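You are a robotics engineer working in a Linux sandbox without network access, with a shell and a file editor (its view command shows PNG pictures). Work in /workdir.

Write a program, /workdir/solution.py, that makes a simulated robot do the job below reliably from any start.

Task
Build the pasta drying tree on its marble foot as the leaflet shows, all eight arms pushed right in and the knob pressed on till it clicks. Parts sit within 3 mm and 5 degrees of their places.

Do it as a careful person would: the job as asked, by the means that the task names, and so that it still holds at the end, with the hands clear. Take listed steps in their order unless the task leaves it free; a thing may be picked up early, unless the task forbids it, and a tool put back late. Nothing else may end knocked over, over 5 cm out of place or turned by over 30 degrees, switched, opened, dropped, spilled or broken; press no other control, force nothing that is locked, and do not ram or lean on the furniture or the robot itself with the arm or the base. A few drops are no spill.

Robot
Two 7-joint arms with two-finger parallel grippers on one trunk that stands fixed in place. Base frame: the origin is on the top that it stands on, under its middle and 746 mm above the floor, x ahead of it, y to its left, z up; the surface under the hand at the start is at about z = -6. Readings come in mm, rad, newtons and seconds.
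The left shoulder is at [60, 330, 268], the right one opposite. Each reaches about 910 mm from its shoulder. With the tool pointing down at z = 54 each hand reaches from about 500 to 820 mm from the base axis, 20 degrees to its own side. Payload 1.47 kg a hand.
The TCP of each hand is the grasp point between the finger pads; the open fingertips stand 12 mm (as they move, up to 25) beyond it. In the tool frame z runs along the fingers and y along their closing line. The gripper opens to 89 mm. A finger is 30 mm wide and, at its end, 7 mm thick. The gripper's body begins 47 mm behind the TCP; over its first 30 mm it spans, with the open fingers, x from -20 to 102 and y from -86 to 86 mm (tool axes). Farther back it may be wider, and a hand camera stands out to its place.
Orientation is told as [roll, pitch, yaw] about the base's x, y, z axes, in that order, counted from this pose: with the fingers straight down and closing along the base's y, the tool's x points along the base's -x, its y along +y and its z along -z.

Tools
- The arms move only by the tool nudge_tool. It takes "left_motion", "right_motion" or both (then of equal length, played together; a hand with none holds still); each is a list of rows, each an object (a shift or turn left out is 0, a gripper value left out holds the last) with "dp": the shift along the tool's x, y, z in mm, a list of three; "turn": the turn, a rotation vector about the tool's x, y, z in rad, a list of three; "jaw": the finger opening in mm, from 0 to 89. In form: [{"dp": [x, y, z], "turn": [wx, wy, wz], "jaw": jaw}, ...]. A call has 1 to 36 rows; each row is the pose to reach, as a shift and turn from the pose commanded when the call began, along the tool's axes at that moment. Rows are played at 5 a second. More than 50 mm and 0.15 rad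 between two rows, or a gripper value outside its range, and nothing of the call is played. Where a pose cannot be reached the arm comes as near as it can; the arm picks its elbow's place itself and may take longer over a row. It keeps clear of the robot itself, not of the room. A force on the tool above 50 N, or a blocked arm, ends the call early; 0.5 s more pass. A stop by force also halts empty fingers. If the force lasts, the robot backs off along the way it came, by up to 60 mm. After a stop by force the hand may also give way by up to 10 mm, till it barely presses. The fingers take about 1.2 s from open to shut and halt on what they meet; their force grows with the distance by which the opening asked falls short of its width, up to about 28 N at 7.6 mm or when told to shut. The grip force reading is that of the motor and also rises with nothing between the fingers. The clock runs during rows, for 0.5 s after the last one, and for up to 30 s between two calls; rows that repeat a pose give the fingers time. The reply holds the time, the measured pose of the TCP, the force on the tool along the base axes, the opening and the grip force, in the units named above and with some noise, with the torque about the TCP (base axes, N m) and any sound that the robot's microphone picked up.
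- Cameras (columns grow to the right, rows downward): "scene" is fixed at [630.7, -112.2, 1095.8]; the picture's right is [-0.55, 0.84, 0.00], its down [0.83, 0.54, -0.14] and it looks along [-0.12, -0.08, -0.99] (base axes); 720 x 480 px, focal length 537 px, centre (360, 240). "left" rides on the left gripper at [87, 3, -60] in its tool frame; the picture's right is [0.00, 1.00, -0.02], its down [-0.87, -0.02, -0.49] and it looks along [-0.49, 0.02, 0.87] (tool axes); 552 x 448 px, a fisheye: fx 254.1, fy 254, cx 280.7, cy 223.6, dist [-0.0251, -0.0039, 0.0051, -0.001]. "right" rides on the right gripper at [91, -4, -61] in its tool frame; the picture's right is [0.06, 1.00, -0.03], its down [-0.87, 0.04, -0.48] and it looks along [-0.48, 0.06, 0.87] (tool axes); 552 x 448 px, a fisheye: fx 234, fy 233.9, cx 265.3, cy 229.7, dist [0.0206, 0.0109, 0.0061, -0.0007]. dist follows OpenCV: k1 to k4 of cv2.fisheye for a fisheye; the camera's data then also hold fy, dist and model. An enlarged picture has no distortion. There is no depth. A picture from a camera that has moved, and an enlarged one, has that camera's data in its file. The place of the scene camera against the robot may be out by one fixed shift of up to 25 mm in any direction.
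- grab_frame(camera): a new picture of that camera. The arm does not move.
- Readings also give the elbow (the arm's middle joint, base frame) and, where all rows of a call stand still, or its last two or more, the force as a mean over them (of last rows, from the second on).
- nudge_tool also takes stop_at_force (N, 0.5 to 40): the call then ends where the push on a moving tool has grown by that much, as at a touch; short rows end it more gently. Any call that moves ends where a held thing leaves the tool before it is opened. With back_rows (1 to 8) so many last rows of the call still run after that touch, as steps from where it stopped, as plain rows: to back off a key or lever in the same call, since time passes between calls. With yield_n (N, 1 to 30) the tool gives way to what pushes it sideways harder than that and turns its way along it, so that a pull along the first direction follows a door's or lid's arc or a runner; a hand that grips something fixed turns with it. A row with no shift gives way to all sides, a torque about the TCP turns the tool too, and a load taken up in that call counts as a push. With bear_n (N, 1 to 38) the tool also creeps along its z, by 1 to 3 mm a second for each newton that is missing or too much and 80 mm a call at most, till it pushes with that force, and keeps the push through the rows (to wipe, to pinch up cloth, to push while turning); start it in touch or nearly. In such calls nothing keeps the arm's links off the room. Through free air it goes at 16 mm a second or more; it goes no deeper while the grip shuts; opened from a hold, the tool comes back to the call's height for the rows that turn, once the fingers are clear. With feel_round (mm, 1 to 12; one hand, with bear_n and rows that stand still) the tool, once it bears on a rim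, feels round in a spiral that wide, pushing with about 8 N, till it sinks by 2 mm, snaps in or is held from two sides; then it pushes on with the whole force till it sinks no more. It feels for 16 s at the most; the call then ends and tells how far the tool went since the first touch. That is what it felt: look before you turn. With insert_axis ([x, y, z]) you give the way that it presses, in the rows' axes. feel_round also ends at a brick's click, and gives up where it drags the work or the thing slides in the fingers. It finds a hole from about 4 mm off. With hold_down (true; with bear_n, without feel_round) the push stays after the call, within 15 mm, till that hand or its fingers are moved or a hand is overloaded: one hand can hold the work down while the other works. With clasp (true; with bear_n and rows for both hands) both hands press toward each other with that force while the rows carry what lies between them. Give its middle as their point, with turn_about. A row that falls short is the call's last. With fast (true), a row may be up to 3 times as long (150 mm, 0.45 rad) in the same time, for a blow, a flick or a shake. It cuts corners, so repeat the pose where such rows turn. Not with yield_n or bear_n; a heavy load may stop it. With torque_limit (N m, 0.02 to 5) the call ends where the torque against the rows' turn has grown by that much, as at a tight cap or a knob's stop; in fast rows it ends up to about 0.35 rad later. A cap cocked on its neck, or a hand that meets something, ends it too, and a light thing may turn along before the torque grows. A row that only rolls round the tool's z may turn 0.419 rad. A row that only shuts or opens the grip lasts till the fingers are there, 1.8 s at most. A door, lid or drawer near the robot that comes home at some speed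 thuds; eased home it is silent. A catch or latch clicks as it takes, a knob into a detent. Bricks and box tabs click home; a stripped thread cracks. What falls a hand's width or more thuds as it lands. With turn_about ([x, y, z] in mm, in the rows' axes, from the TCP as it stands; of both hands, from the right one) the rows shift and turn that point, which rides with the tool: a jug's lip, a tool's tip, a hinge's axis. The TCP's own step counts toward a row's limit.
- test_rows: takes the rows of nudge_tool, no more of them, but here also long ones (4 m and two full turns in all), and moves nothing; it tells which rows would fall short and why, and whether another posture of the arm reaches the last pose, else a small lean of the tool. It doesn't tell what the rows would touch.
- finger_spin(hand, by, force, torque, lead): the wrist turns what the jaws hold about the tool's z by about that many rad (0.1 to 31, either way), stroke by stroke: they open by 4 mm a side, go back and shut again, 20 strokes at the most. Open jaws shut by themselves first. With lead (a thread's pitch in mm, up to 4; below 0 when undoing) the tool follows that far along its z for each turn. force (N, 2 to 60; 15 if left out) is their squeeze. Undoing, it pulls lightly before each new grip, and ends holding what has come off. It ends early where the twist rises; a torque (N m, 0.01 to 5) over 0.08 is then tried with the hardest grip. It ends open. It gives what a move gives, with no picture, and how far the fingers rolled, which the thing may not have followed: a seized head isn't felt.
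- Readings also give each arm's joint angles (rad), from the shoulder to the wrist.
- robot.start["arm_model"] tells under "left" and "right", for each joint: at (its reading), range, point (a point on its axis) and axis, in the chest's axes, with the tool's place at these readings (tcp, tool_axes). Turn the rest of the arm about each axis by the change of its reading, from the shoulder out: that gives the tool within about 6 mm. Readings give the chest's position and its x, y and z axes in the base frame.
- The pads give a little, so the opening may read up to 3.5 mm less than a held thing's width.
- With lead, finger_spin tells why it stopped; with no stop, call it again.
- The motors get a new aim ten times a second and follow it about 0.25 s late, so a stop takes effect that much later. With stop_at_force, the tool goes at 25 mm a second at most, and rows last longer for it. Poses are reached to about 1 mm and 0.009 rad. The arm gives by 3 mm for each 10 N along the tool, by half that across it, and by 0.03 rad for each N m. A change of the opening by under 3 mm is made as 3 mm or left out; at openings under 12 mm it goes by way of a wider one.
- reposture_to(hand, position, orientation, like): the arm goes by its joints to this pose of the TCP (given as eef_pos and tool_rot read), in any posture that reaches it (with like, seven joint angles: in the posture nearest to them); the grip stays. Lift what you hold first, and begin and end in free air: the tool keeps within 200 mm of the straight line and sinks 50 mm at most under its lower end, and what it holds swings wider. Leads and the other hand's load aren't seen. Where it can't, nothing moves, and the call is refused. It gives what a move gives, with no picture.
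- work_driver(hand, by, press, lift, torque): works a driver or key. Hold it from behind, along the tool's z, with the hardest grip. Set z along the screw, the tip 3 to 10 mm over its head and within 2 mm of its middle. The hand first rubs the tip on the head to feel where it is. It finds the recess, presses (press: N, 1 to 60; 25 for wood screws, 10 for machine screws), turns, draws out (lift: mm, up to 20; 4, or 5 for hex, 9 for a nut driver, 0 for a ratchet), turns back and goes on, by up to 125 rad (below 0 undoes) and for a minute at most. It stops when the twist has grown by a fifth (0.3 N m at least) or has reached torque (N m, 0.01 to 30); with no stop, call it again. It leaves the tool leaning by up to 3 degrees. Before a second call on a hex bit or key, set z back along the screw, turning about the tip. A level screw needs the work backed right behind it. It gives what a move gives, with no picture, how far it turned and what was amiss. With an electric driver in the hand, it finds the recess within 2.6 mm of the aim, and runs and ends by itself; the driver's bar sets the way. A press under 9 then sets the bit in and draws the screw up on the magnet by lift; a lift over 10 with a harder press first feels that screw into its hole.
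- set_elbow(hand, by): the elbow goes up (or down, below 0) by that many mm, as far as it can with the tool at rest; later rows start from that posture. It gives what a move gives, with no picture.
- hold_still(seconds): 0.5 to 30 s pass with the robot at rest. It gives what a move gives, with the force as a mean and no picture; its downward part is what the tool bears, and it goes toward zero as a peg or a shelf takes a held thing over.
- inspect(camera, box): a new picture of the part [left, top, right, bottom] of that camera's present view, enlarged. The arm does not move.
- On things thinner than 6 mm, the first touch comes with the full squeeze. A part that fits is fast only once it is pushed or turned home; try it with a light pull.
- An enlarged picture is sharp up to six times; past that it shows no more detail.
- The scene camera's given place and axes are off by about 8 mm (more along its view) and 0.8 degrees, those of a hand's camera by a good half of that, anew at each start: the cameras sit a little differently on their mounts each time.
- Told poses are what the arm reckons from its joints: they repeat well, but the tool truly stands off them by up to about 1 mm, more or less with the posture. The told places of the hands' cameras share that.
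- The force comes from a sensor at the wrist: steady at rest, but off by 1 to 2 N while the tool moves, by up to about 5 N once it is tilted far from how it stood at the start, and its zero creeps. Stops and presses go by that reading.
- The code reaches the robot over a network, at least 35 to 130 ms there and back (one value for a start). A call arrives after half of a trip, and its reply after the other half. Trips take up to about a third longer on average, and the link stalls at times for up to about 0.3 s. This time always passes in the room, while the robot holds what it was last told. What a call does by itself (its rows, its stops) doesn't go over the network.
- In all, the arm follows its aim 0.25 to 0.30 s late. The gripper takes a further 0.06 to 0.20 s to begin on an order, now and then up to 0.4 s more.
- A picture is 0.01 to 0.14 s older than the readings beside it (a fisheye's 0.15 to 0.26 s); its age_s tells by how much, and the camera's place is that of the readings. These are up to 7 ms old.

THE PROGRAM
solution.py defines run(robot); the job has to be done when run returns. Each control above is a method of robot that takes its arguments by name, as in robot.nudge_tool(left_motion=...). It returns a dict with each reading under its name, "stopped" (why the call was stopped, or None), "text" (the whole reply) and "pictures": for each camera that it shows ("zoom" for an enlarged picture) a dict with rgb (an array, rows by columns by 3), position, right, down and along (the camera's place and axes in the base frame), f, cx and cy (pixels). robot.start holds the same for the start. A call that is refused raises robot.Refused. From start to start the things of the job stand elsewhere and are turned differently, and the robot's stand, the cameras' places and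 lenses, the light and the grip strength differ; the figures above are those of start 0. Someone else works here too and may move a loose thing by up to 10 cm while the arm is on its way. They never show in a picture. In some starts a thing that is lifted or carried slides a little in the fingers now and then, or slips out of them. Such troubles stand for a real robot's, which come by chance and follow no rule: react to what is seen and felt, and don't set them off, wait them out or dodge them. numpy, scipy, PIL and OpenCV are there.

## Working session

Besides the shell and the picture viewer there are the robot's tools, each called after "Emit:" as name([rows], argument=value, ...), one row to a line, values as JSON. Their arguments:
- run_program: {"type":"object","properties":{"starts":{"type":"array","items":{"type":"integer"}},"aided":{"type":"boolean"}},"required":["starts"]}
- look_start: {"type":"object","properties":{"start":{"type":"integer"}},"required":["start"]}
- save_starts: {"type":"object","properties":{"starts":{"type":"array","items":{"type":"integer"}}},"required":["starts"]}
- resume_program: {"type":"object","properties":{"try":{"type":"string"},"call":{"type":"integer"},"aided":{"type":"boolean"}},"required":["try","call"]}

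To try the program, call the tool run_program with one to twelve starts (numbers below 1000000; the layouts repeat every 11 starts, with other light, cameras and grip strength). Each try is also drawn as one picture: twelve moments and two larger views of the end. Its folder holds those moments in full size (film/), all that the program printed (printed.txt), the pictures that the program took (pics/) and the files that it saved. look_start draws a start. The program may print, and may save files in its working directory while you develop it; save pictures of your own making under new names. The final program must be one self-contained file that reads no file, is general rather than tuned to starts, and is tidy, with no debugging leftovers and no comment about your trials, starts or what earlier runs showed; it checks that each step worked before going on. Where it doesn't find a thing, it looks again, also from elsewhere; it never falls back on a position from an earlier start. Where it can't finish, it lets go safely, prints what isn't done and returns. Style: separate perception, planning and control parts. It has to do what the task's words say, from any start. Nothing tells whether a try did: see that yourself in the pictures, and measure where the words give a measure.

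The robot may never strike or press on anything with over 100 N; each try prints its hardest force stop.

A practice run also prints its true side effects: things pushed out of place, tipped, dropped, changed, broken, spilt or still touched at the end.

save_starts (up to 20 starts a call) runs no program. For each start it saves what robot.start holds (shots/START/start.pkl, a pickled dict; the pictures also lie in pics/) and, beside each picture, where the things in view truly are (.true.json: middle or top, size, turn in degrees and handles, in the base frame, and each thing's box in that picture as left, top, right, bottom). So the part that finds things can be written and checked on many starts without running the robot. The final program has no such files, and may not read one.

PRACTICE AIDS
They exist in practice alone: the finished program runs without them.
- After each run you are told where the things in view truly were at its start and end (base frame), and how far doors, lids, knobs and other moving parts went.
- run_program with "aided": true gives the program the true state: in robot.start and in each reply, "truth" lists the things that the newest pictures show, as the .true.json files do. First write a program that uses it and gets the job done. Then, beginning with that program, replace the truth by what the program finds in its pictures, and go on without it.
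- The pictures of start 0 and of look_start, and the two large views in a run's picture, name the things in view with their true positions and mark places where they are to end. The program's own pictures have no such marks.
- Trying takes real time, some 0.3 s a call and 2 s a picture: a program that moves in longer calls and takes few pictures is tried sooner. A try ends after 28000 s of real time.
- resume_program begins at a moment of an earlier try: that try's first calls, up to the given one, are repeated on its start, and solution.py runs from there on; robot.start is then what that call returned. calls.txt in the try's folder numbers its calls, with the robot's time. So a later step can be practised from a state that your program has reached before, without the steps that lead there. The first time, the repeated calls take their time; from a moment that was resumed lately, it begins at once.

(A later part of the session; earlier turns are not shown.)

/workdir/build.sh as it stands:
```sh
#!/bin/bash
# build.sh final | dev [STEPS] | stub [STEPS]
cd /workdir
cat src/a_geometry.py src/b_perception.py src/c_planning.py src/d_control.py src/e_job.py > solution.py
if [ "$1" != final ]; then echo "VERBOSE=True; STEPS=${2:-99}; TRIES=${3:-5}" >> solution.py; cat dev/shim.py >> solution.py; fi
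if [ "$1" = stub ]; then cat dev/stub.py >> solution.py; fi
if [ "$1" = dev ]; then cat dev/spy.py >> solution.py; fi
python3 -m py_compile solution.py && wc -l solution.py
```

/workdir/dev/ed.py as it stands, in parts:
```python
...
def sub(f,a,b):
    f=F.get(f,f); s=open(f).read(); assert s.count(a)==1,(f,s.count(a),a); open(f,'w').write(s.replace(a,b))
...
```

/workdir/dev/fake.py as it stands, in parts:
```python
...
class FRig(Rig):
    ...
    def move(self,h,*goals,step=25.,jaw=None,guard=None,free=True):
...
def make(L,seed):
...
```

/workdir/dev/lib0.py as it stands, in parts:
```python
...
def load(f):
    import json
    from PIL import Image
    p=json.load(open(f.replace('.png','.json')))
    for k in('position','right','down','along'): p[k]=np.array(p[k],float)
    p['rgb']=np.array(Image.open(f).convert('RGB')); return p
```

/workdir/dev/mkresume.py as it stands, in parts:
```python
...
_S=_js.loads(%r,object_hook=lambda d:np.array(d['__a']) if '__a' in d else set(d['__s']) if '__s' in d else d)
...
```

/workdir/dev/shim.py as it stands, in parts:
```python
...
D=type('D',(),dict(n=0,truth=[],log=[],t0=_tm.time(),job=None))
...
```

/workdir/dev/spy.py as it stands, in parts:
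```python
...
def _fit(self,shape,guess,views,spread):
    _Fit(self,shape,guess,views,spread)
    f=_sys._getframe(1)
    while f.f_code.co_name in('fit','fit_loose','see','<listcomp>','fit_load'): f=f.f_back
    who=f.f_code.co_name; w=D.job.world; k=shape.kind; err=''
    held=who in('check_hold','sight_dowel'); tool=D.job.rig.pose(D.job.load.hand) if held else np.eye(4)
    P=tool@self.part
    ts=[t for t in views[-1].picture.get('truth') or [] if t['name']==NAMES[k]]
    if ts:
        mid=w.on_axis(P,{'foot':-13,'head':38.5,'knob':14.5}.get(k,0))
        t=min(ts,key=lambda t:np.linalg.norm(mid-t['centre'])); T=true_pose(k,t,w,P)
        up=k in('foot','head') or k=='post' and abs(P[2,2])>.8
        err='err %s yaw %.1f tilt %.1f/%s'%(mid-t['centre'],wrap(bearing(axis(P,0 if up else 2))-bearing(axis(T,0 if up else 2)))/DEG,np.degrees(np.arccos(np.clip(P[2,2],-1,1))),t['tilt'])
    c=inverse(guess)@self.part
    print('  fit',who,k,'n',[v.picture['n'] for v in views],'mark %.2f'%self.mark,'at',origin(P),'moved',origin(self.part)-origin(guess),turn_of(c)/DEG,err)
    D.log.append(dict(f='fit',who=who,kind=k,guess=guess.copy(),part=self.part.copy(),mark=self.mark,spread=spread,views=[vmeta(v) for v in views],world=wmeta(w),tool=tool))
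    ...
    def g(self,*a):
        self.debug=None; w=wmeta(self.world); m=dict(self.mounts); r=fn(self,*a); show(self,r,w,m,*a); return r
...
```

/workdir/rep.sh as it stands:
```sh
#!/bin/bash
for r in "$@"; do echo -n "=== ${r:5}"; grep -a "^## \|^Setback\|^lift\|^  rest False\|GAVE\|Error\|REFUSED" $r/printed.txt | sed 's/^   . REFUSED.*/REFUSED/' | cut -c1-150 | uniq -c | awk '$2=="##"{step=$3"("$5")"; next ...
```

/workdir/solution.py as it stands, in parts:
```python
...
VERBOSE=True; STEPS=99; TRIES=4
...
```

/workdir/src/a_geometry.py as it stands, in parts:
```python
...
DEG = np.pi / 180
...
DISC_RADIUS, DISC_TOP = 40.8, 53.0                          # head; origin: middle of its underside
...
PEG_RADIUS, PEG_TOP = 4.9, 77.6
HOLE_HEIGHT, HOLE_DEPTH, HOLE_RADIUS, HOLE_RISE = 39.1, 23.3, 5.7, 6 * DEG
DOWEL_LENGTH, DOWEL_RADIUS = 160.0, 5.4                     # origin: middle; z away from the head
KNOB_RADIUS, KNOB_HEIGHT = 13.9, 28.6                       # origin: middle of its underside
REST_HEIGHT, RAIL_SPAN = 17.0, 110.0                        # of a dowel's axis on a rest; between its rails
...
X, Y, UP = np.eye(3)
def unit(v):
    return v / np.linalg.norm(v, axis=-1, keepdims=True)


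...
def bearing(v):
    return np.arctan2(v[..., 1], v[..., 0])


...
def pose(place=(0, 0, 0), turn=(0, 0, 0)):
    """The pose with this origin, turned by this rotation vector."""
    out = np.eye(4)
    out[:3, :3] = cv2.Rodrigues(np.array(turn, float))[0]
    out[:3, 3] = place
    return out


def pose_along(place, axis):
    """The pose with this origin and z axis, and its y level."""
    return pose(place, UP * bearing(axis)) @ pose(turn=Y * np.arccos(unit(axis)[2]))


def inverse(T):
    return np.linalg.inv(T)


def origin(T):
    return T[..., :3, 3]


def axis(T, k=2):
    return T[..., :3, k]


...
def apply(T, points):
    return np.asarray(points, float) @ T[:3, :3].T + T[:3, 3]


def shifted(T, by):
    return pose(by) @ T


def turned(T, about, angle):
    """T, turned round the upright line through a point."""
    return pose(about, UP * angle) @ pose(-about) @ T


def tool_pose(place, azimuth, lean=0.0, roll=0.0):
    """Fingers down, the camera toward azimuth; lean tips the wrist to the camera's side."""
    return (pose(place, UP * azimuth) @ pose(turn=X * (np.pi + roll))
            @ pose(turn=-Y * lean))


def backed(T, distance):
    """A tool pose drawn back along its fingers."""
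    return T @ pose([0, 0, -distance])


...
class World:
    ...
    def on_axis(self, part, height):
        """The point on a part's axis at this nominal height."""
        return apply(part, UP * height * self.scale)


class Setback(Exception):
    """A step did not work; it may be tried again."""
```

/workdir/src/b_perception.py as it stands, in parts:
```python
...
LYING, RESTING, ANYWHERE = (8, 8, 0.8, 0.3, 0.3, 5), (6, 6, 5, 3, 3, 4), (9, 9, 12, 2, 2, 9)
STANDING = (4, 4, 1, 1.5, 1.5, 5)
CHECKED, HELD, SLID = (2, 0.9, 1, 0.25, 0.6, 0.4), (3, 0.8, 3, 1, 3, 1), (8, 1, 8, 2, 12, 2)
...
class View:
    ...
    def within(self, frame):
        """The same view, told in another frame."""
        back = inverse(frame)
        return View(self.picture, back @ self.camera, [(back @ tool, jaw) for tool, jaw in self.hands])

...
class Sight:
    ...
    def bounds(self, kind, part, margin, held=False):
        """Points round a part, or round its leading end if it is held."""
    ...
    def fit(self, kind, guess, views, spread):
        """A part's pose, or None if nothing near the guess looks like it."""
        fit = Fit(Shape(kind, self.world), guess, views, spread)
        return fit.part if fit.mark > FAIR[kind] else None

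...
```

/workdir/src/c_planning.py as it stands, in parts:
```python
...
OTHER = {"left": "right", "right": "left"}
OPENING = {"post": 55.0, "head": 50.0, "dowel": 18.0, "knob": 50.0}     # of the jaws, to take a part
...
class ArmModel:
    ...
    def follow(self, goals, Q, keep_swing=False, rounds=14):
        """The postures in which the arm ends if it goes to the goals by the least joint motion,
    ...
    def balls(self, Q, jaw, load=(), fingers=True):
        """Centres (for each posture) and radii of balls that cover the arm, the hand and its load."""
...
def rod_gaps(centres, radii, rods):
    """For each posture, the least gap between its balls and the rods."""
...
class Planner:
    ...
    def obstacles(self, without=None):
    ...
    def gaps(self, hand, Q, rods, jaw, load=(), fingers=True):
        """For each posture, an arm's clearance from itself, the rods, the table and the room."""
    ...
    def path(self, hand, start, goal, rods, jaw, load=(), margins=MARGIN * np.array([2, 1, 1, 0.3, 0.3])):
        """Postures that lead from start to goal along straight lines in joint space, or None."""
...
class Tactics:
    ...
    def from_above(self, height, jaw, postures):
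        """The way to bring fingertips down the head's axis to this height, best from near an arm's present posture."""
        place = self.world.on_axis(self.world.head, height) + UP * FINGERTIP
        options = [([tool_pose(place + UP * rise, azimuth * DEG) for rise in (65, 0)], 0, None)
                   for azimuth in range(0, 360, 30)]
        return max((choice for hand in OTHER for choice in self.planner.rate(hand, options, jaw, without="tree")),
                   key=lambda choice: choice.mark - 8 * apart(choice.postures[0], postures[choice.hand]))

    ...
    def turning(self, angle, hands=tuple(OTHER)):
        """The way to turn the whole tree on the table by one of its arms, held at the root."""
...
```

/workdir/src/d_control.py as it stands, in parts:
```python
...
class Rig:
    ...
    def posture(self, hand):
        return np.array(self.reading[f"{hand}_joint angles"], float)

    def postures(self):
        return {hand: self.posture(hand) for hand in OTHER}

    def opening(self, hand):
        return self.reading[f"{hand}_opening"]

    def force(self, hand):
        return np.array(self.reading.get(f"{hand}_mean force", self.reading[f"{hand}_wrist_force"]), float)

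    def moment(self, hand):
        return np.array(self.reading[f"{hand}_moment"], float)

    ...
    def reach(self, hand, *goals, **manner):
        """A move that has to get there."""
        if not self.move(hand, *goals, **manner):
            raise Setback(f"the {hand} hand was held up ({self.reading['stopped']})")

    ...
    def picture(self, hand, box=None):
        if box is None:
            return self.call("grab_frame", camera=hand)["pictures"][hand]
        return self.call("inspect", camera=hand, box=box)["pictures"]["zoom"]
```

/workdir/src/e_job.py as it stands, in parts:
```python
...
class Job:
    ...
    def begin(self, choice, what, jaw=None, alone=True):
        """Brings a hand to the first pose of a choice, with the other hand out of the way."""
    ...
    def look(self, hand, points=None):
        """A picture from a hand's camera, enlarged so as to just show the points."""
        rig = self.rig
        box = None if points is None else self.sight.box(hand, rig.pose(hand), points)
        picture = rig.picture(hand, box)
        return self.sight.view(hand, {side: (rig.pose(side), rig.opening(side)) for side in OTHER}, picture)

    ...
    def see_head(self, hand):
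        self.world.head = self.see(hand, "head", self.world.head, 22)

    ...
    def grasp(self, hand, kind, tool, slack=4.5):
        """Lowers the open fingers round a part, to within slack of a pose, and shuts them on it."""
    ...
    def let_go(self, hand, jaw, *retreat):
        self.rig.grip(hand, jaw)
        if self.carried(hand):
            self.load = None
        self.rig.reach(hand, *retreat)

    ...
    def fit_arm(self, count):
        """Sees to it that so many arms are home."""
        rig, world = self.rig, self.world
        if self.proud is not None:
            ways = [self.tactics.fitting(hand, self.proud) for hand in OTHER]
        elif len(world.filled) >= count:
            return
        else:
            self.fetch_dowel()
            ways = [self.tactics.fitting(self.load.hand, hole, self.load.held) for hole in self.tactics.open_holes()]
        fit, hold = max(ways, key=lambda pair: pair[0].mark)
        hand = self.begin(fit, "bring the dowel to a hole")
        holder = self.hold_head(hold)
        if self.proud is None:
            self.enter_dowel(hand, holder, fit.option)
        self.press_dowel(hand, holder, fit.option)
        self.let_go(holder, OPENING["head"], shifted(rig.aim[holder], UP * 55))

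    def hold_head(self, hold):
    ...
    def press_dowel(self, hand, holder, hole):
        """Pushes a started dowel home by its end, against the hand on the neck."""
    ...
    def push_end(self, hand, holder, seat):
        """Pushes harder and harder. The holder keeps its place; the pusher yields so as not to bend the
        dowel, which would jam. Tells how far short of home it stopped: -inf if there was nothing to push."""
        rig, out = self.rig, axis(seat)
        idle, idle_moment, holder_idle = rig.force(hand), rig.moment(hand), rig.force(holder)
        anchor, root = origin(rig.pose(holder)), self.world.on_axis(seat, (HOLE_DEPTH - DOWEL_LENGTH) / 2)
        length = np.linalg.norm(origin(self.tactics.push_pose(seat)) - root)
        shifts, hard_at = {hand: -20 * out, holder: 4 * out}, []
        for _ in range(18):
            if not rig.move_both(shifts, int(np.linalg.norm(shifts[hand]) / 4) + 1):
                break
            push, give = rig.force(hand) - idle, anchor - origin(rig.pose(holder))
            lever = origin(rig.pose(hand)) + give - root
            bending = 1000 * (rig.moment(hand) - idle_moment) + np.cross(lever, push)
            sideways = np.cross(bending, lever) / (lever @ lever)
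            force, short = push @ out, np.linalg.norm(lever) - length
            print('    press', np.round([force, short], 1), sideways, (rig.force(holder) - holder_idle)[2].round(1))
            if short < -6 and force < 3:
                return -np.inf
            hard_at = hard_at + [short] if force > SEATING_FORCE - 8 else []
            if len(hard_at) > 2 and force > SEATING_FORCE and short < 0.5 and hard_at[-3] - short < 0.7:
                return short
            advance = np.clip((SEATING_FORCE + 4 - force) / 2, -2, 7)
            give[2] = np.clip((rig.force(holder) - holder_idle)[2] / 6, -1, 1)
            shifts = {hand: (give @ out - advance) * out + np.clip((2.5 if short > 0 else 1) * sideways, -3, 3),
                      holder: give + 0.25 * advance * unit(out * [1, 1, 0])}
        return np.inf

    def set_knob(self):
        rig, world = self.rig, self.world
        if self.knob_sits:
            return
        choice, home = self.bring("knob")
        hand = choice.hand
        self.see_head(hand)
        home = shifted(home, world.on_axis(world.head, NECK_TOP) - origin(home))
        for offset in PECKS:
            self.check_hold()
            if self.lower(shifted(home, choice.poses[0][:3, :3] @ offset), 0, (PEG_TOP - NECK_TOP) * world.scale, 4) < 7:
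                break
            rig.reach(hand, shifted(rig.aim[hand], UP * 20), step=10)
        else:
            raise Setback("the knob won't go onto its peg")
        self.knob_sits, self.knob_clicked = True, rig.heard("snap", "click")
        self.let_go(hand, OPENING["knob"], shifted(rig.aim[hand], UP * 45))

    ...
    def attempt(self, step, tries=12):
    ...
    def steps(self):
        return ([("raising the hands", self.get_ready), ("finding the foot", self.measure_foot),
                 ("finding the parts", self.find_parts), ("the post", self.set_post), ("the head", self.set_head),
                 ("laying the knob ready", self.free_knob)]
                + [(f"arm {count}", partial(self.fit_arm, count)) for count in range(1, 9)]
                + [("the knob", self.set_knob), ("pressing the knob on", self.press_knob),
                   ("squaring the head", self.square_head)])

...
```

```bash
cd /workdir && cat dev/ed.py && python3 - <<'EOF'
import sys; sys.path.insert(0,'dev'); from ed import *
sub('a','39.1, 23.3, 5.7, 6 * DEG','39.1, 23.3, 5.7, 5 * DEG')
sub('a','''KNOB_RADIUS, KNOB_HEIGHT = 13.9''','''DOWEL_ROOT = (HOLE_DEPTH - DOWEL_LENGTH) / 2                # where it pivots in its hole
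KNOB_RADIUS, KNOB_HEIGHT = 13.9''')
sub('e','self.world.on_axis(seat, (HOLE_DEPTH - DOWEL_LENGTH) / 2)','self.world.on_axis(seat, DOWEL_ROOT)')
sub('e','''        self.press_dowel(hand, holder, fit.option)
''','''        self.press_dowel(hand, holder, fit.option)
        self.true_dowel(hand, holder, fit.option)
''')
sub('e','''    def set_knob(self):''','''    def true_dowel(self, hand, holder, hole):
        """Takes a seated dowel near its end and sets it in the middle of the play that it has in its hole."""
        rig, world = self.rig, self.world
        self.see_head(holder)
        grip = backed(tool_pose(world.on_axis(world.seat(hole), 62), bearing(axis(world.seat(hole))), 6 * DEG), 12)
        rig.reach(hand, shifted(grip, UP * 35), jaw=36, step=8)
        self.grasp(hand, "dowel", grip)
        for _ in range(6):
            error = self.misalignment(hand, holder, hole)
            print('    true', error, np.linalg.norm(error).round(1))
            if np.linalg.norm(error) < 1.3:
                break
            rig.reach(hand, shifted(rig.aim[hand], np.clip(error, -5, 5)), step=2, free=False)
        self.let_go(hand, 30, shifted(rig.aim[hand], UP * 45))

    def misalignment(self, hand, holder, hole):
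        """The shift of the hand on a seated dowel that would bring it in line with its hole."""
        world, tool = self.world, self.rig.pose(hand)
        self.see_head(holder)
        seat = world.seat(hole)
        root = world.on_axis(seat, DOWEL_ROOT)
        lever = apply(tool, UP * 12) - root
        guess = pose_along(root, lever) @ pose(-UP * DOWEL_ROOT * world.scale)
        view = self.look(holder, self.sight.bounds("dowel", guess @ pose(UP * 35), 14, held=True))
        held = self.sight.fit("dowel", inverse(tool) @ guess, [view.within(tool)], SEATED)
        if held is None:
            raise Setback("the seated dowel is not to be seen")
        return np.linalg.norm(lever) * (axis(seat) - axis(tool @ held))

    def set_knob(self):''')
sub('b','STANDING = (4, 4, 1, 1.5, 1.5, 5)','STANDING, SEATED = (4, 4, 1, 1.5, 1.5, 5), (1, 0.5, 2, 0.1, 2, 0.1)')
sub('dev/spy.py',"held=who in('check_hold','sight_dowel'); tool=D.job.rig.pose(D.job.load.hand) if held else np.eye(4)","held=who in('check_hold','sight_dowel'); tool=D.job.rig.pose(D.job.load.hand) if held else f.f_locals['tool'] if who=='misalignment' else np.eye(4)")
EOF
cat > dev/x4.py <<'EOF'
def experiment(job):
    for name,step in job.steps()[_S['step']:_S['step']+3]:
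        print('##',name.replace(' ','_'),'call',D.n,'t',job.rig.reading['time'])
        if not job.attempt(step,TRIES): print('GAVE UP'); break
EOF
python3 dev/mkresume.py 030_start4 7 dev/x4.py
```

```text
F=dict(a='/workdir/src/a_geometry.py',b='/workdir/src/b_perception.py',c='/workdir/src/c_planning.py',d='/workdir/src/d_control.py',e='/workdir/src/e_job.py')
def sub(f,a,b):
    f=F.get(f,f); s=open(f).read(); assert s.count(a)==1,(f,s.count(a),a); open(f,'w').write(s.replace(a,b))
def between(f,a,z,b):
    f=F.get(f,f); s=open(f).read(); assert s.count(a)==1,(f,s.count(a),a); i=s.index(a); j=s.index(z,i+len(a)) if z else len(s); open(f,'w').write(s[:i]+b+s[j:])
2206 solution.py
state at call 180
```

```bash
cd /workdir && cat > /tmp/d2.py <<'EOF'
import sys; A=sys.argv[1:]; exec(open('dev/fake.py').read().split("if __name__=='__main__'")[0])
job=make(int(A[0]),int(A[1])); pl=job.planner; w=job.world
P=pl.path
def path(h,a,b,rods,jaw,load=(),**k):
    r=P(h,a,b,rods,jaw,load,**k)
    if r is None and not k:
        R=np.vstack([pl.obstacles(),rods]); arm=pl.arms[h]; no=len(pl.obstacles())
        Q=np.array([a,b]); T=arm.tool(Q); print(h,'jaw',jaw,len(load),Q,origin(T).ravel(),origin(w.foot),'other',job.rig.posture(OTHER[h]),origin(job.rig.pose(OTHER[h])))
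        for e in (0,1):
          for d in (UP,-axis(T[e]),unit(origin(T[1-e])-origin(T[e]))):
            q=Q[e][None]; o=[]
            for k in range(0,260,35):
                q,ok=arm.follow(shifted(T[e],d*k)[None],q); g=pl.gaps(h,q,R,jaw,load)[0]; c,r=arm.balls(q,jaw,load)
                b_=min(range(5,len(r)),key=lambda i:rod_gaps(c[:,i:i+1],r[i:i+1],R)[0]); j=min(range(len(R)),key=lambda i:rod_gaps(c[:,5:],r[5:],R[i:i+1])[0])
                o.append('%d:c%d b%d r%d'%(g.min(),g.argmin(),b_,j-no))
            print('  ',o)
        sys.exit()
    return r
pl.path=path
for name,step in job.steps():
    if not name.startswith('finding') and not job.attempt(step): break
EOF
export OMP_NUM_THREADS=1 OPENBLAS_NUM_THREADS=1; (timeout 200 python3 /tmp/d2.py 10 0 > /tmp/o1 2>&1 & timeout 200 python3 /tmp/d2.py 1 0 > /tmp/o2 2>&1; wait); cat /tmp/o1 /tmp/o2
```

```text
Setback: pin r 114/114 d57 0 -31
left jaw 0 0 [[-0.07 -0.35  0.    1.99  0.    1.51 -0.07]
 [ 1.1   1.13  0.    0.69 -0.57  1.34  0.1 ]] [ 430.    356.49  370.    491.52 -257.89  123.59] [ 349.   -126.     19.08] other [0.3  0.71 0.   1.58 0.   1.2  0.01] [ 563.62 -175.5    29.05]
   ['74:c3 b5 r-8', '73:c3 b5 r-8', '72:c3 b5 r-8', '70:c3 b5 r-8', '67:c3 b5 r-8', '63:c3 b5 r-8', '57:c3 b5 r-8', '42:c3 b5 r-8']
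   ['74:c3 b5 r-8', '73:c3 b5 r-8', '72:c3 b5 r-8', '70:c3 b5 r-8', '67:c3 b5 r-8', '63:c3 b5 r-8', '57:c3 b5 r-8', '42:c3 b5 r-8']
   ['74:c3 b5 r-8', '77:c3 b5 r-8', '74:c3 b5 r-8', '48:c3 b5 r-8', '44:c3 b5 r-8', '87:c3 b5 r-8', '84:c3 b5 r-8', '117:c3 b37 r18']
   ['24:c1 b20 r14', '-2:c1 b21 r14', '-35:c1 b22 r13', '-62:c1 b22 r13', '-64:c1 b19 r11', '-78:c1 b19 r11', '-71:c1 b24 r14', '-64:c1 b30 r15']
   ['24:c1 b20 r14', '2:c1 b22 r13', '-30:c1 b20 r11', '-61:c1 b20 r11', '-79:c1 b20 r11', '-68:c1 b19 r10', '-62:c1 b23 r12', '-50:c1 b24 r11']
   ['24:c1 b20 r14', '12:c1 b22 r14', '2:c1 b22 r14', '-1:c1 b22 r15', '3:c1 b22 r15', '12:c1 b34 r-1', '16:c1 b28 r17', '9:c1 b27 r18']
Setback: pin r 131/131 d53 0 -31
left jaw 0 0 [[-0.07 -0.35  0.    1.99  0.    1.51 -0.07]
 [ 1.48  0.16  0.    2.18 -0.32  1.29  1.13]] [430.13 356.48 370.   159.02 -19.38 120.49] [394.   -92.    15.93] other [1.06 0.41 0.   2.11 0.06 0.97 0.11] [251.59  37.87  25.95]
   ['73:c3 b5 r19', '73:c3 b5 r19', '72:c3 b5 r19', '70:c3 b5 r19', '67:c3 b5 r19', '63:c3 b5 r19', '57:c3 b5 r19', '42:c3 b6 r19']
   ['73:c3 b5 r19', '73:c3 b5 r19', '72:c3 b5 r19', '70:c3 b5 r19', '67:c3 b5 r19', '63:c3 b5 r19', '57:c3 b5 r19', '42:c3 b6 r19']
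   ['73:c3 b5 r19', '78:c3 b5 r19', '65:c3 b5 r19', '82:c3 b37 r22', '81:c3 b37 r22', '62:c1 b37 r22', '29:c1 b37 r22', '-2:c1 b37 r22']
   ['45:c1 b20 r17', '37:c1 b20 r15', '32:c1 b20 r15', '17:c1 b22 r11', '-6:c1 b22 r11', '-20:c1 b22 r11', '-19:c1 b22 r11', '-30:c1 b27 r14']
   ['45:c1 b20 r17', '38:c1 b22 r7', '19:c1 b22 r8', '0:c1 b22 r8', '-15:c1 b22 r9', '-22:c1 b22 r10', '-19:c1 b23 r10', '-17:c1 b24 r9']
   ['45:c1 b20 r17', '20:c1 b20 r17', '1:c1 b20 r17', '-20:c1 b29 r19', '-50:c1 b30 r19', '-66:c1 b23 r17', '-59:c1 b35 r19', '-30:c1 b35 r19']
```

Emit:
resume_program(try="030_start4", call=180, aided=true)

```text
start 4: the program ran to its end; ended at 594 s after 216 calls; force stops 0; side effects: none; picture: runs/032_start4/film.png
truly, at the start (base frame, mm): marble foot middle [171.0, 89.0, 9.0], turned -89.0 degrees; square post middle [335.0, 194.0, 9.0], turned 178.0 degrees; round head middle [32.0, -130.0, 36.0], turned 96.0 degrees; dowel arm middle [236.0, -218.0, 14.0], turned -169.0 degrees; dowel arm middle [228.0, -174.0, 14.0], turned -169.0 degrees; dowel arm middle [219.0, -130.0, 14.0], turned -169.0 degrees; dowel arm middle [211.0, -87.0, 14.0], turned -169.0 degrees; dowel arm middle [223.0, 359.0, 14.0], turned -167.0 degrees; dowel arm middle [213.0, 403.0, 14.0], turned -167.0 degrees; dowel arm middle [203.0, 446.0, 14.0], turned -167.0 degrees; dowel arm middle [188.0, 511.0, 9.0], turned -173.0 degrees; green knob middle [-4.0, 190.0, 11.0], turned 62.0 degrees; dowel rest middle [224.0, -152.0, 5.0], turned 101.0 degrees; dowel rest middle [208.0, 424.0, 5.0], turned 103.0 degrees
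truly, at the end (base frame, mm): marble foot middle [204.0, 33.0, 9.0], turned 25.0 degrees; square post middle [204.0, 33.0, 97.0], turned -155.0 degrees; round head middle [204.0, 33.0, 212.0], turned -155.0 degrees; dowel arm middle [247.0, -60.0, 217.0], turned 114.0 degrees; dowel arm middle [298.0, 75.0, 216.0], turned -156.0 degrees; dowel arm middle [159.0, 125.0, 215.0], turned -63.0 degrees; dowel arm middle [112.0, -13.0, 216.0], turned -153.0 degrees; dowel arm middle [223.0, 359.0, 14.0], turned -167.0 degrees; dowel arm middle [213.0, 403.0, 14.0], turned -167.0 degrees; dowel arm middle [203.0, 446.0, 14.0], turned -167.0 degrees; dowel arm middle [188.0, 511.0, 9.0], turned -173.0 degrees; green knob middle [-4.0, 190.0, 11.0], turned 62.0 degrees; dowel rest middle [224.0, -152.0, 5.0], turned 101.0 degrees
-4.1] [ 0.  -0.3 -0. ] err [  7.8 -17.1   3. ] yaw -0.2 tilt 84.7/9
    true [-0.7 -0.4 -0.6] 1.0
   . 210 let_go nud r 589.6 [ 275.1 -121.3  235.5] F [-0.2  0.4 -0.3] M [-0.01, -0.04, 0.01] o 29.9  
   . 211 let_go nud r 591.0 [ 274.4 -121.5  280.5] F [-0.6  0.3 -0.1] M [-0.04, -0.04, 0.0] o 29.9  
   . 212 let_go nud l 592.6 [204.8  33.2 253.5] F [ 0.2  0.1 -0.1] M [-0.01, 0.03, -0.01] o 49.7  
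   . 213 let_go nud l 594.1 [204.4  33.8 308.6] F [-0.1  0.1  0.5] M [-0.01, 0.01, -0.01] o 49.7
```

```bash
cd /workdir && grep -a -B3 "^    true" runs/032_start4/printed.txt | cut -c1-190; ./rep.sh runs/032_start4; python3 dev/end.py runs/032_start4; grep -a "turn_tree" runs/032_start4/printed.txt | grep nud | cut -c1-150
```

```text
   . 64 grasp nud r 352.6 [383.7 -23.5 234.9] F [-0.3  0.5 -0.5] M [-0.07, -0.05, -0.06] o 11.3  
  fit see_head head n [65] mark 0.67 at [230.3  47.2 171.2] moved [-0.  -0.1  0. ] [0.  0.1 0.1] err [ 0.5 -0.7 -0.1] yaw -0.8 tilt 0.3/0
  fit misalignment dowel n [66] mark 0.85 at [303.5  13.5 215.6] moved [-22.1   0.1   4.2] [ 0.  -0.9 -0. ] err [-20.5   8.5  -1.4] yaw 0.2 tilt 84.3/5
    true [ 0.2 -0.1 -2.1] 2.1
   . 67 true_dowel nud r 354.9 [383.9 -23.8 233.6] F [-0.8  1.4  1.7] M [0.12, 0.18, -0.06] o 11.3  
  fit see_head head n [68] mark 0.68 at [230.3  47.2 171.2] moved [-0.   0.1 -0. ] [ 0.   0.1 -0. ] err [ 0.6 -0.7 -0.1] yaw -0.8 tilt 0.3/0
  fit misalignment dowel n [69] mark 0.84 at [303.6  13.4 215.1] moved [-22.1   0.1   4.1] [ 0.  -0.9 -0. ] err [-20.4   8.4  -0.9] yaw 0.1 tilt 84.8/4
    true [ 0.2  0.1 -1.1] 1.1
--
   . 132 grasp nud r 461.9 [ 288.6 -113.4  234.9] F [ 0.1  0.7 -0.6] M [-0.1, -0.06, -0.02] o 11.3  
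  fit see_head head n [133] mark 0.63 at [219.1  40.9 171.1] moved [ 0.  -0.1 -0.1] [-0.2 -0.1 -0.6] err [-0.  -1.  -0.2] yaw -0.3 tilt 0.2/0
  fit misalignment dowel n [134] mark 0.85 at [253.  -35.2 217.1] moved [-19.3   0.2   2.5] [ 0.  -1.7 -0. ] err [-8.  16.8 -0.9] yaw 0.4 tilt 83.5/6
    true [-1.6 -1.1 -3.2] 3.8
   . 135 true_dowel nud r 464.1 [ 287.6 -114.2  233.1] F [0.9 3.  1.8] M [0.23, 0.06, -0.21] o 11.3  
  fit see_head head n [136] mark 0.64 at [218.9  41.  171. ] moved [-0.3  0.1 -0.1] [ 0.3  0.  -0.1] err [-0.2 -1.1 -0.3] yaw -0.5 tilt 0.2/0
  fit misalignment dowel n [137] mark 0.84 at [260.4 -53.4 218.2] moved [-0.1  0.1 -1.8] [ 0.  -1.7 -0. ] err [-0.6 -1.4  1.2] yaw 0.1 tilt 84.1/5
    true [-1.1 -0.8 -2.5] 2.8
   . 138 true_dowel nud r 466.3 [ 286.7 -114.9  231.4] F [1.3 3.7 2.8] M [0.36, 0.05, -0.3] o 11.3  
  fit see_head head n [139] mark 0.63 at [218.9  41.1 171. ] moved [ 0.   0.1 -0. ] [ 0.  -0.1 -0. ] err [-0.2 -1.1 -0.3] yaw -0.5 tilt 0.3/0
  fit misalignment dowel n [140] mark 0.85 at [267.7 -71.6 219. ] moved [19.1  0.2 -5.8] [ 0.  -1.7 -0. ] err [  7.7 -18.6   3. ] yaw 0.6 tilt 84.9/4
    true [-0.2 -0.2 -0.8] 0.8
--
   . 207 grasp nud r 587.0 [ 275.1 -121.3  235.6] F [-0.2  0.4 -0.3] M [0.0, -0.03, -0.01] o 11.5  
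  fit see_head head n [208] mark 0.64 at [204.4  32.6 171.1] moved [-0. -0. -0.] [ 0.   0.1 -0.1] err [ 0.3 -0.4 -0.2] yaw -0.5 tilt 0.1/0
  fit misalignment dowel n [209] mark 0.88 at [254.8 -77.1 220. ] moved [17.6 -0.  -4.1] [ 0.  -0.3 -0. ] err [  7.8 -17.1   3. ] yaw -0.2 tilt 84.7/9
    true [-0.7 -0.4 -0.6] 1.0
=== 032_start4
/032_start4 s 1.057 head [  0.   0. 203.] [171.0, 253.0] tilt 0 yaw 0.0 post [(0.0, 0)] knob []
     (r-0.3 t-0.3 z-2 a-1 e5) (r+0.2 t-1.7 z-3 a-1 e4) (r-0.4 t+1.9 z-4 a+2 e3) (r+0.1 t+2.8 z-3 a+2 e4)
   . 2 turn_tree nud r 258.1 [228.4  48.2 308.5] F [-0.5  0.4 -0.4] M [-0.04, -0.1, 0.01] o 35.6  
   . 5 turn_tree nud r 262.4 [250.2 125.4 273.2] F [-0.5  0.4 -0.3] M [-0.06, -0.07, 0.01] o 35.6  
   . 6 turn_tree nud r 265.6 [249.9 125.6 223.4] F [-0.7  0.6 -0.2] M [-0.07, -0.09, 0.01] o 35.6  
   . 7 turn_tree nud r 267.6 [250.  125.6 223.4] F [-0.6  0.6 -0.2] M [-0.08, -0.09, 0.02] o 11.3  
   . 8 turn_tree nud r 270.1 [268.9 117.4 223.4] F [-1.2  1.1  0.1] M [-0.19, -0.09, 0.56] o 11.5  
   . 77 turn_tree nud r 377.3 [263.9 119.5 273.3] F [-0.4  0.5 -0.2] M [-0.06, -0.05, 0.0] o 36.1  
   . 78 turn_tree nud r 380.5 [264.3 119.8 223.3] F [-0.4  0.7 -0.2] M [-0.09, -0.07, 0.01] o 36.1  
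   . 79 turn_tree nud r 382.2 [264.3 119.8 223.3] F [-0.5  0.7 -0.1] M [-0.08, -0.05, 0.01] o 11.3  
   . 80 turn_tree nud r 386.4 [183.6 112.8 223. ] F [-2.4  0.2  0. ] M [-0.2, 0.03, -0.75] o 13.1  
   . 149 turn_tree nud r 495.0 [292.2  72.9 273.7] F [-0.6  0.6 -0.3] M [-0.07, -0.07, 0.0] o 36.1  
   . 150 turn_tree nud r 497.9 [291.7  72.6 224.2] F [-0.4  0.7 -0.1] M [-0.09, -0.05, 0.01] o 36.1  
   . 151 turn_tree nud r 499.9 [291.7  72.6 224.2] F [-0.5  0.8 -0.2] M [-0.09, -0.05, -0.01] o 11.3  
   . 152 turn_tree nud r 507.3 [168.8 102.8 223.5] F [-2.6  0.2 -0.1] M [-0.16, 0.0, -0.77] o 15.6  
```

```bash
cd /workdir && cat > dev/x3.py <<'EOF'
def experiment(job):
    global VERBOSE; VERBOSE=False
    rig,w=job.rig,job.world
    def tell(tag):
        T=rig.picture('scene')['truth']+(rig.picture(hand)['truth'] or [])
        g=lambda n:[t for t in T if t['name']==n and (t['centre'][2]>100 or 'foot' in n)][:1]
        print('T',tag,origin(rig.pose(hand)),'%.1f'%(bearing(axis(rig.pose(hand),0))/DEG),'F',rig.force(hand),rig.moment(hand).tolist(),rig.opening(hand),[(t['centre'],t['yaw'],t['tilt'],t['foot_top_z'][1]) for t in g('marble foot')+g('round head')+g('dowel arm')])
    for angle in (45*DEG,-45*DEG,45*DEG):
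        choice=job.tactics.turning(angle)
        hand=job.begin(choice,'turn',jaw=36); tell('over')
        rig.reach(hand, choice.poses[1], step=5, guard=4)
        rig.grip(hand,0); tell('shut')
        start=rig.pose(hand); a0=rig.aim[hand]
        for share in (.1,.2,.35,.6,1,.9,.8,.7,.6):
            rig.move(hand,turned(a0,origin(w.head),share*angle),step=6,free=False); tell('turn %.0f'%(share*angle/DEG))
        w.head=rig.pose(hand)@inverse(start)@w.head
        job.let_go(hand,30,shifted(rig.aim[hand],UP*50)); tell('free')
        job.begin(job.tactics.from_above(DISC_TOP + 2, OPENING["head"], rig.postures()),'look',jaw=50); 
        job.see_head(min(OTHER,key=lambda h:np.linalg.norm(origin(rig.pose(h))-origin(w.head))))
EOF
python3 dev/mkresume.py 030_start4 7 dev/x3.py
```

```text
2206 solution.py
state at call 180
```

Emit:
resume_program(try="030_start4", call=180, aided=true)

```text
start 4: the program ran to its end; ended at 348 s after 134 calls; force stops 0; side effects: none; picture: runs/033_start4/film.png
truly, at the start (base frame, mm): marble foot middle [171.0, 89.0, 9.0], turned -89.0 degrees; square post middle [335.0, 194.0, 9.0], turned 178.0 degrees; round head middle [32.0, -130.0, 36.0], turned 96.0 degrees; dowel arm middle [236.0, -218.0, 14.0], turned -169.0 degrees; dowel arm middle [228.0, -174.0, 14.0], turned -169.0 degrees; dowel arm middle [219.0, -130.0, 14.0], turned -169.0 degrees; dowel arm middle [211.0, -87.0, 14.0], turned -169.0 degrees; dowel arm middle [223.0, 359.0, 14.0], turned -167.0 degrees; dowel arm middle [213.0, 403.0, 14.0], turned -167.0 degrees; dowel arm middle [203.0, 446.0, 14.0], turned -167.0 degrees; dowel arm middle [188.0, 511.0, 9.0], turned -173.0 degrees; green knob middle [-4.0, 190.0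, 11.0], turned 62.0 degrees; dowel rest middle [224.0, -152.0, 5.0], turned 101.0 degrees; dowel rest middle [208.0, 424.0, 5.0], turned 103.0 degrees
truly, at the end (base frame, mm): marble foot middle [221.0, 41.0, 9.0], turned -72.0 degrees; square post middle [221.0, 42.0, 97.0], turned 107.0 degrees; round head middle [221.0, 42.0, 212.0], turned 105.0 degrees; dowel arm middle [236.0, -217.0, 14.0], turned -169.0 degrees; dowel arm middle [228.0, -174.0, 14.0], turned -169.0 degrees; dowel arm middle [219.0, -130.0, 14.0], turned -169.0 degrees; dowel arm middle [197.0, 141.0, 218.0], turned 103.0 degrees; dowel arm middle [223.0, 359.0, 14.0], turned -167.0 degrees; dowel arm middle [213.0, 403.0, 14.0], turned -167.0 degrees; dowel arm middle [203.0, 446.0, 14.0], turned -167.0 degrees; dowel arm middle [188.0, 511.0, 9.0], turned -173.0 degrees; green knob middle [-4.0, 190.0, 11.0], turned 62.0 degrees; dowel rest middle [224.0, -152.0, 5.0], turned 101.0 degrees; dowel rest middle [208.0, 424.0, 5.0], turned 103.0 degrees
 -1.   0.5] [-0.29, -0.09, 0.3] 11.3 [([221.0, 41.0, 9.0], -72.0, 0, 23.0), ([229.0, 45.0, 212.0], 104.0, 2, 255.0), ([207.0, 145.0, 218.0], 102.0, 5, 232.0)]
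T free [212.8 121.8 273.9] 101.0 F [-0.6  0.4 -0.3] [-0.1, -0.07, 0.0] 29.9 [([221.0, 41.0, 9.0], -72.0, 0, 23.0), ([221.0, 42.0, 212.0], 105.0, 0, 253.0), ([197.0, 141.0, 218.0], 103.0, 6, 232.0)]
  fit see_head head n [131] mark 0.74 at [221.5  41.3 171.4] moved [-6.3 -2.8 -0.1] [-0.1 -0.1  3. ] err [ 0.4 -0.8  0.1] yaw -0.5 tilt 0.1/0
```

```bash
cd /workdir && grep -a "^T \|Error\|Setback" runs/033_start4/printed.txt | sed 's/\.0\b//g'
```

```text
T over [250.5 125.1 273.3] 74 F [-0.6  0.3 -0.2] [-0.02, -0.09, 0.01] 35.6 [([229, 48, 9], -106, 0, 23), ([228, 49, 212], 74, 0, 253), ([257, 147, 218], 73, 6, 232)]
T shut [249.9 125.2 223.6] 74 F [-0.4  0.5 -0.3] [-0.09, -0.05, 0.03] 11.3 [([229, 48, 9], -106, 0, 23), ([228, 49, 212], 74, 0, 253), ([256, 147, 218], 74, 6, 232)]
T turn 4 [244.  126.5 223.7] 78.6 F [ 0.   0.1 -0.3] [-0.1, -0.07, -0.05] 11.3 [([229, 48, 9], -106, 0, 23), ([228, 48, 212], 78, 0, 253), ([248, 149, 218], 79, 6, 232)]
T turn 9 [238.6 127.4 223.7] 82.4 F [ 1.3  0.1 -0.3] [-0.12, -0.13, -0.38] 11.3 [([229, 48, 9], -106, 0, 23), ([226, 49, 212], 80, 1, 253), ([242, 150, 218], 82, 5, 232)]
T turn 16 [228.5 127.6 223.9] 89.1 F [ 0.5  1.4 -0.1] [-0.01, 0.01, -0.52] 11.5 [([226, 49, 9], -100, 0, 23), ([225, 48, 212], 86, 1, 254), ([229, 151, 218], 88, 6, 233)]
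T turn 27 [212.3 126.4 223.4] 100 F [-0.5  1.  -0. ] [-0.05, -0.01, -0.66] 11.5 [([224, 48, 9], -89, 0, 23), ([223, 48, 212], 97, 0, 253), ([209, 149, 218], 99, 5, 231)]
T turn 45 [188.3 117.2 223.2] 118.1 F [-1.7  0.3  0.2] [-0.19, 0.03, -0.73] 12 [([222, 45, 9], -71, 0, 23), ([223, 46, 212], 115, 0, 253), ([178, 138, 217], 117, 5, 231)]
T turn 40 [195.1 120.7 223.3] 114.3 F [-1.9  0.1 -0.2] [-0.11, -0.05, -0.17] 11.3 [([222, 45, 9], -71, 0, 23), ([226, 48, 212], 112, 1, 254), ([186, 142, 218], 114, 5, 231)]
T turn 36 [200.3 122.5 223.1] 110.3 F [-0.7  0.3 -0.2] [-0.11, -0.08, -0.02] 11.3 [([222, 45, 9], -71, 0, 23), ([227, 48, 212], 108, 2, 254), ([192, 145, 218], 110, 5, 231)]
T turn 32 [206.4 124.4 223.3] 105.9 F [-1.4 -0.  -0.3] [-0.11, -0.08, 0.04] 11.3 [([222, 45, 9], -71, 0, 23), ([228, 48, 212], 106, 2, 255), ([200, 147, 218], 106, 5, 231)]
T turn 27 [212.3 126.4 223.2] 101.9 F [-3.1 -1.   0.4] [-0.24, -0.05, 0.31] 11.3 [([222, 46, 9], -71, 0, 23), ([230, 49, 212], 104, 3, 255), ([207, 149, 218], 102, 5, 231)]
T free [212.9 126.3 273.5] 101.4 F [-0.7  0.4 -0.2] [-0.11, -0.08, 0] 29.9 [([222, 46, 9], -71, 0, 23), ([222, 46, 212], 106, 0, 253), ([196, 145, 218], 104, 6, 232)]
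T over [201.6 122.7 274.1] 104.9 F [-0.5  0.6 -0.2] [-0.05, -0.05, 0.01] 36.1 [([222, 46, 9], -71, 0, 23), ([222, 46, 212], 106, 0, 253), ([196, 145, 218], 104, 6, 232)]
T shut [201.4 122.7 223.7] 104.9 F [-0.6  0.7 -0.2] [-0.1, -0.02, -0.01] 11.3 [([222, 46, 9], -71, 0, 23), ([223, 46, 212], 107, 0, 253), ([195, 145, 218], 105, 6, 232)]
T turn -4 [207.1 124.  223.7] 100.9 F [-2.   0.8  0. ] [-0.1, -0.02, 0.39] 11.3 [([222, 46, 9], -71, 0, 23), ([223, 46, 212], 103, 1, 253), ([202, 147, 218], 101, 5, 232)]
T turn -9 [213.3 125.  224. ] 96.7 F [-1.3  1.1  0.2] [-0.06, -0.09, 0.54] 11.5 [([223, 46, 9], -75, 0, 23), ([224, 46, 212], 99, 1, 253), ([210, 148, 218], 97, 6, 232)]
T turn -16 [223.4 125.6 223.8] 89.9 F [-1.2  1.3 -0.2] [-0.02, -0.1, 0.56] 11.5 [([224, 46, 9], -81, 0, 23), ([226, 46, 212], 93, 1, 253), ([223, 149, 218], 91, 5, 231)]
T turn -27 [238.6 123.5 223.8] 79.2 F [-0.3  1.4  0.2] [-0.11, -0.16, 0.66] 11.5 [([226, 46, 9], -92, 0, 23), ([226, 45, 212], 82, 0, 253), ([242, 147, 218], 80, 5, 231)]
T turn -45 [262.2 114.4 224. ] 61 F [ 0.7  0.4 -0. ] [-0.2, -0.18, 0.72] 12 [([228, 43, 9], -110, 0, 23), ([226, 44, 212], 64, 1, 254), ([273, 135, 218], 62, 5, 232)]
T turn -40 [255.9 117.3 224. ] 64.6 F [ 0.7 -0.  -0.1] [-0.15, -0.1, 0.18] 11.3 [([228, 43, 9], -110, 0, 23), ([223, 45, 212], 67, 1, 254), ([266, 139, 218], 65, 6, 232)]
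T turn -36 [250.7 119.7 223.7] 68.7 F [-0.2  0.3 -0.3] [-0.14, -0.06, 0.02] 11.3 [([228, 43, 9], -110, 0, 23), ([223, 46, 212], 71, 1, 254), ([259, 142, 218], 69, 5, 232)]
T turn -32 [244.4 121.7 223.9] 73.3 F [ 0.7 -0.1 -0.2] [-0.13, -0.1, -0.04] 11.3 [([228, 43, 9], -110, 0, 23), ([222, 46, 212], 73, 2, 255), ([251, 144, 218], 73, 5, 232)]
T turn -27 [239.4 122.9 224. ] 77.2 F [ 2.1 -0.2 -0.2] [-0.16, -0.12, -0.29] 11.3 [([228, 43, 9], -110, 0, 23), ([220, 46, 212], 75, 2, 255), ([245, 146, 218], 77, 6, 232)]
T free [238.2 123.7 274.3] 77.7 F [-0.6  0.7 -0.1] [-0.12, -0.09, 0.01] 29.9 [([228, 43, 9], -110, 0, 23), ([228, 43, 212], 73, 0, 253), ([256, 142, 218], 75, 6, 232)]
T over [250.  119.3 273.7] 73.9 F [-0.5  0.6 -0.3] [-0.1, -0.07, 0] 36.1 [([228, 43, 9], -110, 0, 23), ([228, 43, 212], 73, 0, 253), ([256, 142, 218], 75, 6, 232)]
T shut [250.  119.7 224.4] 73.9 F [-0.3  0.7 -0.2] [-0.09, -0.11, 0.04] 11.3 [([228, 43, 9], -110, 0, 23), ([227, 44, 212], 72, 0, 253), ([256, 142, 218], 74, 6, 232)]
T turn 4 [244.8 120.8 224.3] 77.8 F [ 0.7 -0.2 -0.1] [-0.17, -0.12, -0.34] 11.3 [([228, 43, 9], -110, 0, 23), ([227, 44, 212], 76, 0, 253), ([250, 144, 218], 78, 6, 232)]
T turn 9 [238.4 122.8 224.5] 82.1 F [ 0.3  0.3 -0.1] [-0.12, -0.06, -0.54] 11.5 [([227, 44, 9], -107, 0, 23), ([225, 45, 212], 79, 1, 253), ([242, 146, 218], 81, 5, 232)]
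T turn 16 [228.6 122.8 224.3] 88.6 F [0.4 1.4 0.2] [-0.06, -0.05, -0.56] 11.5 [([225, 44, 9], -101, 0, 23), ([224, 44, 212], 85, 1, 253), ([230, 147, 218], 88, 6, 232)]
T turn 27 [212.9 121.6 224.3] 99.5 F [-0.8  1.3 -0.1] [-0.09, 0, -0.67] 12 [([223, 44, 9], -90, 0, 23), ([223, 43, 212], 96, 0, 253), ([210, 145, 218], 98, 5, 231)]
T turn 45 [188.8 113.2 224.1] 117.7 F [-1.8  0.1  0.1] [-0.24, -0.03, -0.71] 12 [([221, 41, 9], -72, 0, 23), ([223, 42, 212], 114, 0, 253), ([178, 135, 218], 116, 5, 231)]
T turn 40 [195.  115.5 224.3] 114 F [-1.9  0.4  0.6] [-0.15, -0.03, -0.18] 11.3 [([221, 41, 9], -72, 0, 23), ([226, 43, 212], 112, 1, 254), ([185, 138, 218], 114, 5, 231)]
T turn 36 [201.4 118.2 224.3] 109.6 F [-0.9  0.5  0.1] [-0.18, -0.09, 0] 11.3 [([221, 41, 9], -72, 0, 23), ([227, 44, 212], 108, 2, 254), ([193, 141, 218], 109, 5, 232)]
T turn 32 [207.2 119.9 224.4] 105.3 F [-1.6 -0.3  0.4] [-0.14, -0.08, 0.07] 11.3 [([221, 41, 9], -72, 0, 23), ([228, 44, 212], 105, 2, 255), ([201, 143, 218], 105, 6, 232)]
T turn 27 [211.8 121.9 224.6] 101.6 F [-2.8 -1.   0.5] [-0.29, -0.09, 0.3] 11.3 [([221, 41, 9], -72, 0, 23), ([229, 45, 212], 104, 2, 255), ([207, 145, 218], 102, 5, 232)]
T free [212.8 121.8 273.9] 101 F [-0.6  0.4 -0.3] [-0.1, -0.07, 0] 29.9 [([221, 41, 9], -72, 0, 23), ([221, 42, 212], 105, 0, 253), ([197, 141, 218], 103, 6, 232)]
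```

```bash
cd /workdir && cat > dev/track.py <<'EOF'
import pickle,sys,numpy as np
def wrap(a,p): return (a+p/2)%p-p/2
for run in sys.argv[1:]:
    L=pickle.load(open(run+'/log.pkl','rb')); H={}
    for e in L:
        for T,n in [(v['truth'],v['n']) for v in e['views']]+([(e['truth'],999)] if e['f']=='end' else []):
            h=[t for t in T or [] if t['name']=='round head' and t['centre'][2]>100]
            if not h: continue
            h=h[0]; s=h['size'][2]/77.3
            for d in T:
                if d['name']!='dowel arm': continue
                v=np.array(d['centre'])-h['centre']
                if abs(v[2])>15 or np.hypot(*v[:2])>99*s: continue
                a=np.degrees(np.arctan2(v[1],v[0]))-h['yaw']; k=int(round(a/45))%8
                rec=(int(wrap(d['yaw']-h['yaw'],45)),round(np.degrees((np.diff(d['foot_top_z'])[0]-11*s)/160/s)))
                o=H.setdefault(k,[])
                if not o or max(abs(o[-1][1][0]-rec[0]),abs(o[-1][1][1]-rec[1]))>1 or n==999 and o[-1][0]!=999: o.append((n,rec))
    print(run)
    for k,o in H.items(): print('  ',k,' '.join('%d:%+d/%d'%(n,*r) for n,r in o))
EOF
python3 dev/track.py runs/032_start4 runs/030_start4 runs/030_start7 runs/030_start9
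```

```text
runs/032_start4
   0 16:-2/5 87:+2/5 999:+2/4
   6 61:-2/5 160:+2/3 999:+2/3
   4 129:+0/6 160:-1/4 999:-1/4
   2 204:+0/5 999:-1/5
runs/030_start4
   0 187:-1/6 318:+2/4 999:+2/4
   2 257:+1/6 650:+2/4 999:+2/4
   6 318:-2/7 591:-2/5 999:-2/6
   4 370:+1/5 506:+2/3 999:+2/3
   7 437:+1/6 999:+2/5
   1 506:+2/6 999:+2/6
   5 591:-2/2 999:-1/3
   3 650:+2/6 999:+2/6
runs/030_start7
   6 191:-1/7 999:-1/6
   2 257:-2/6 597:-2/4 999:-2/4
   0 311:-2/6 999:-1/5
   4 365:-2/6 999:-2/5
   3 420:+0/6 999:+0/6
   7 484:+0/7 999:+0/6
   1 538:-2/6 999:-1/6
   5 597:-1/4 999:-1/4
runs/030_start9
   2 206:-1/5 270:+2/5 338:-2/5 999:-2/4
   0 270:+1/5 999:+2/3
   6 338:+1/5 999:+2/4
   4 391:-2/5 999:-2/5
   1 448:-1/6 999:-1/5
   3 507:+2/5 999:+2/4
   7 570:+2/5 999:+2/4
   5 626:+0/6 999:+1/6
```

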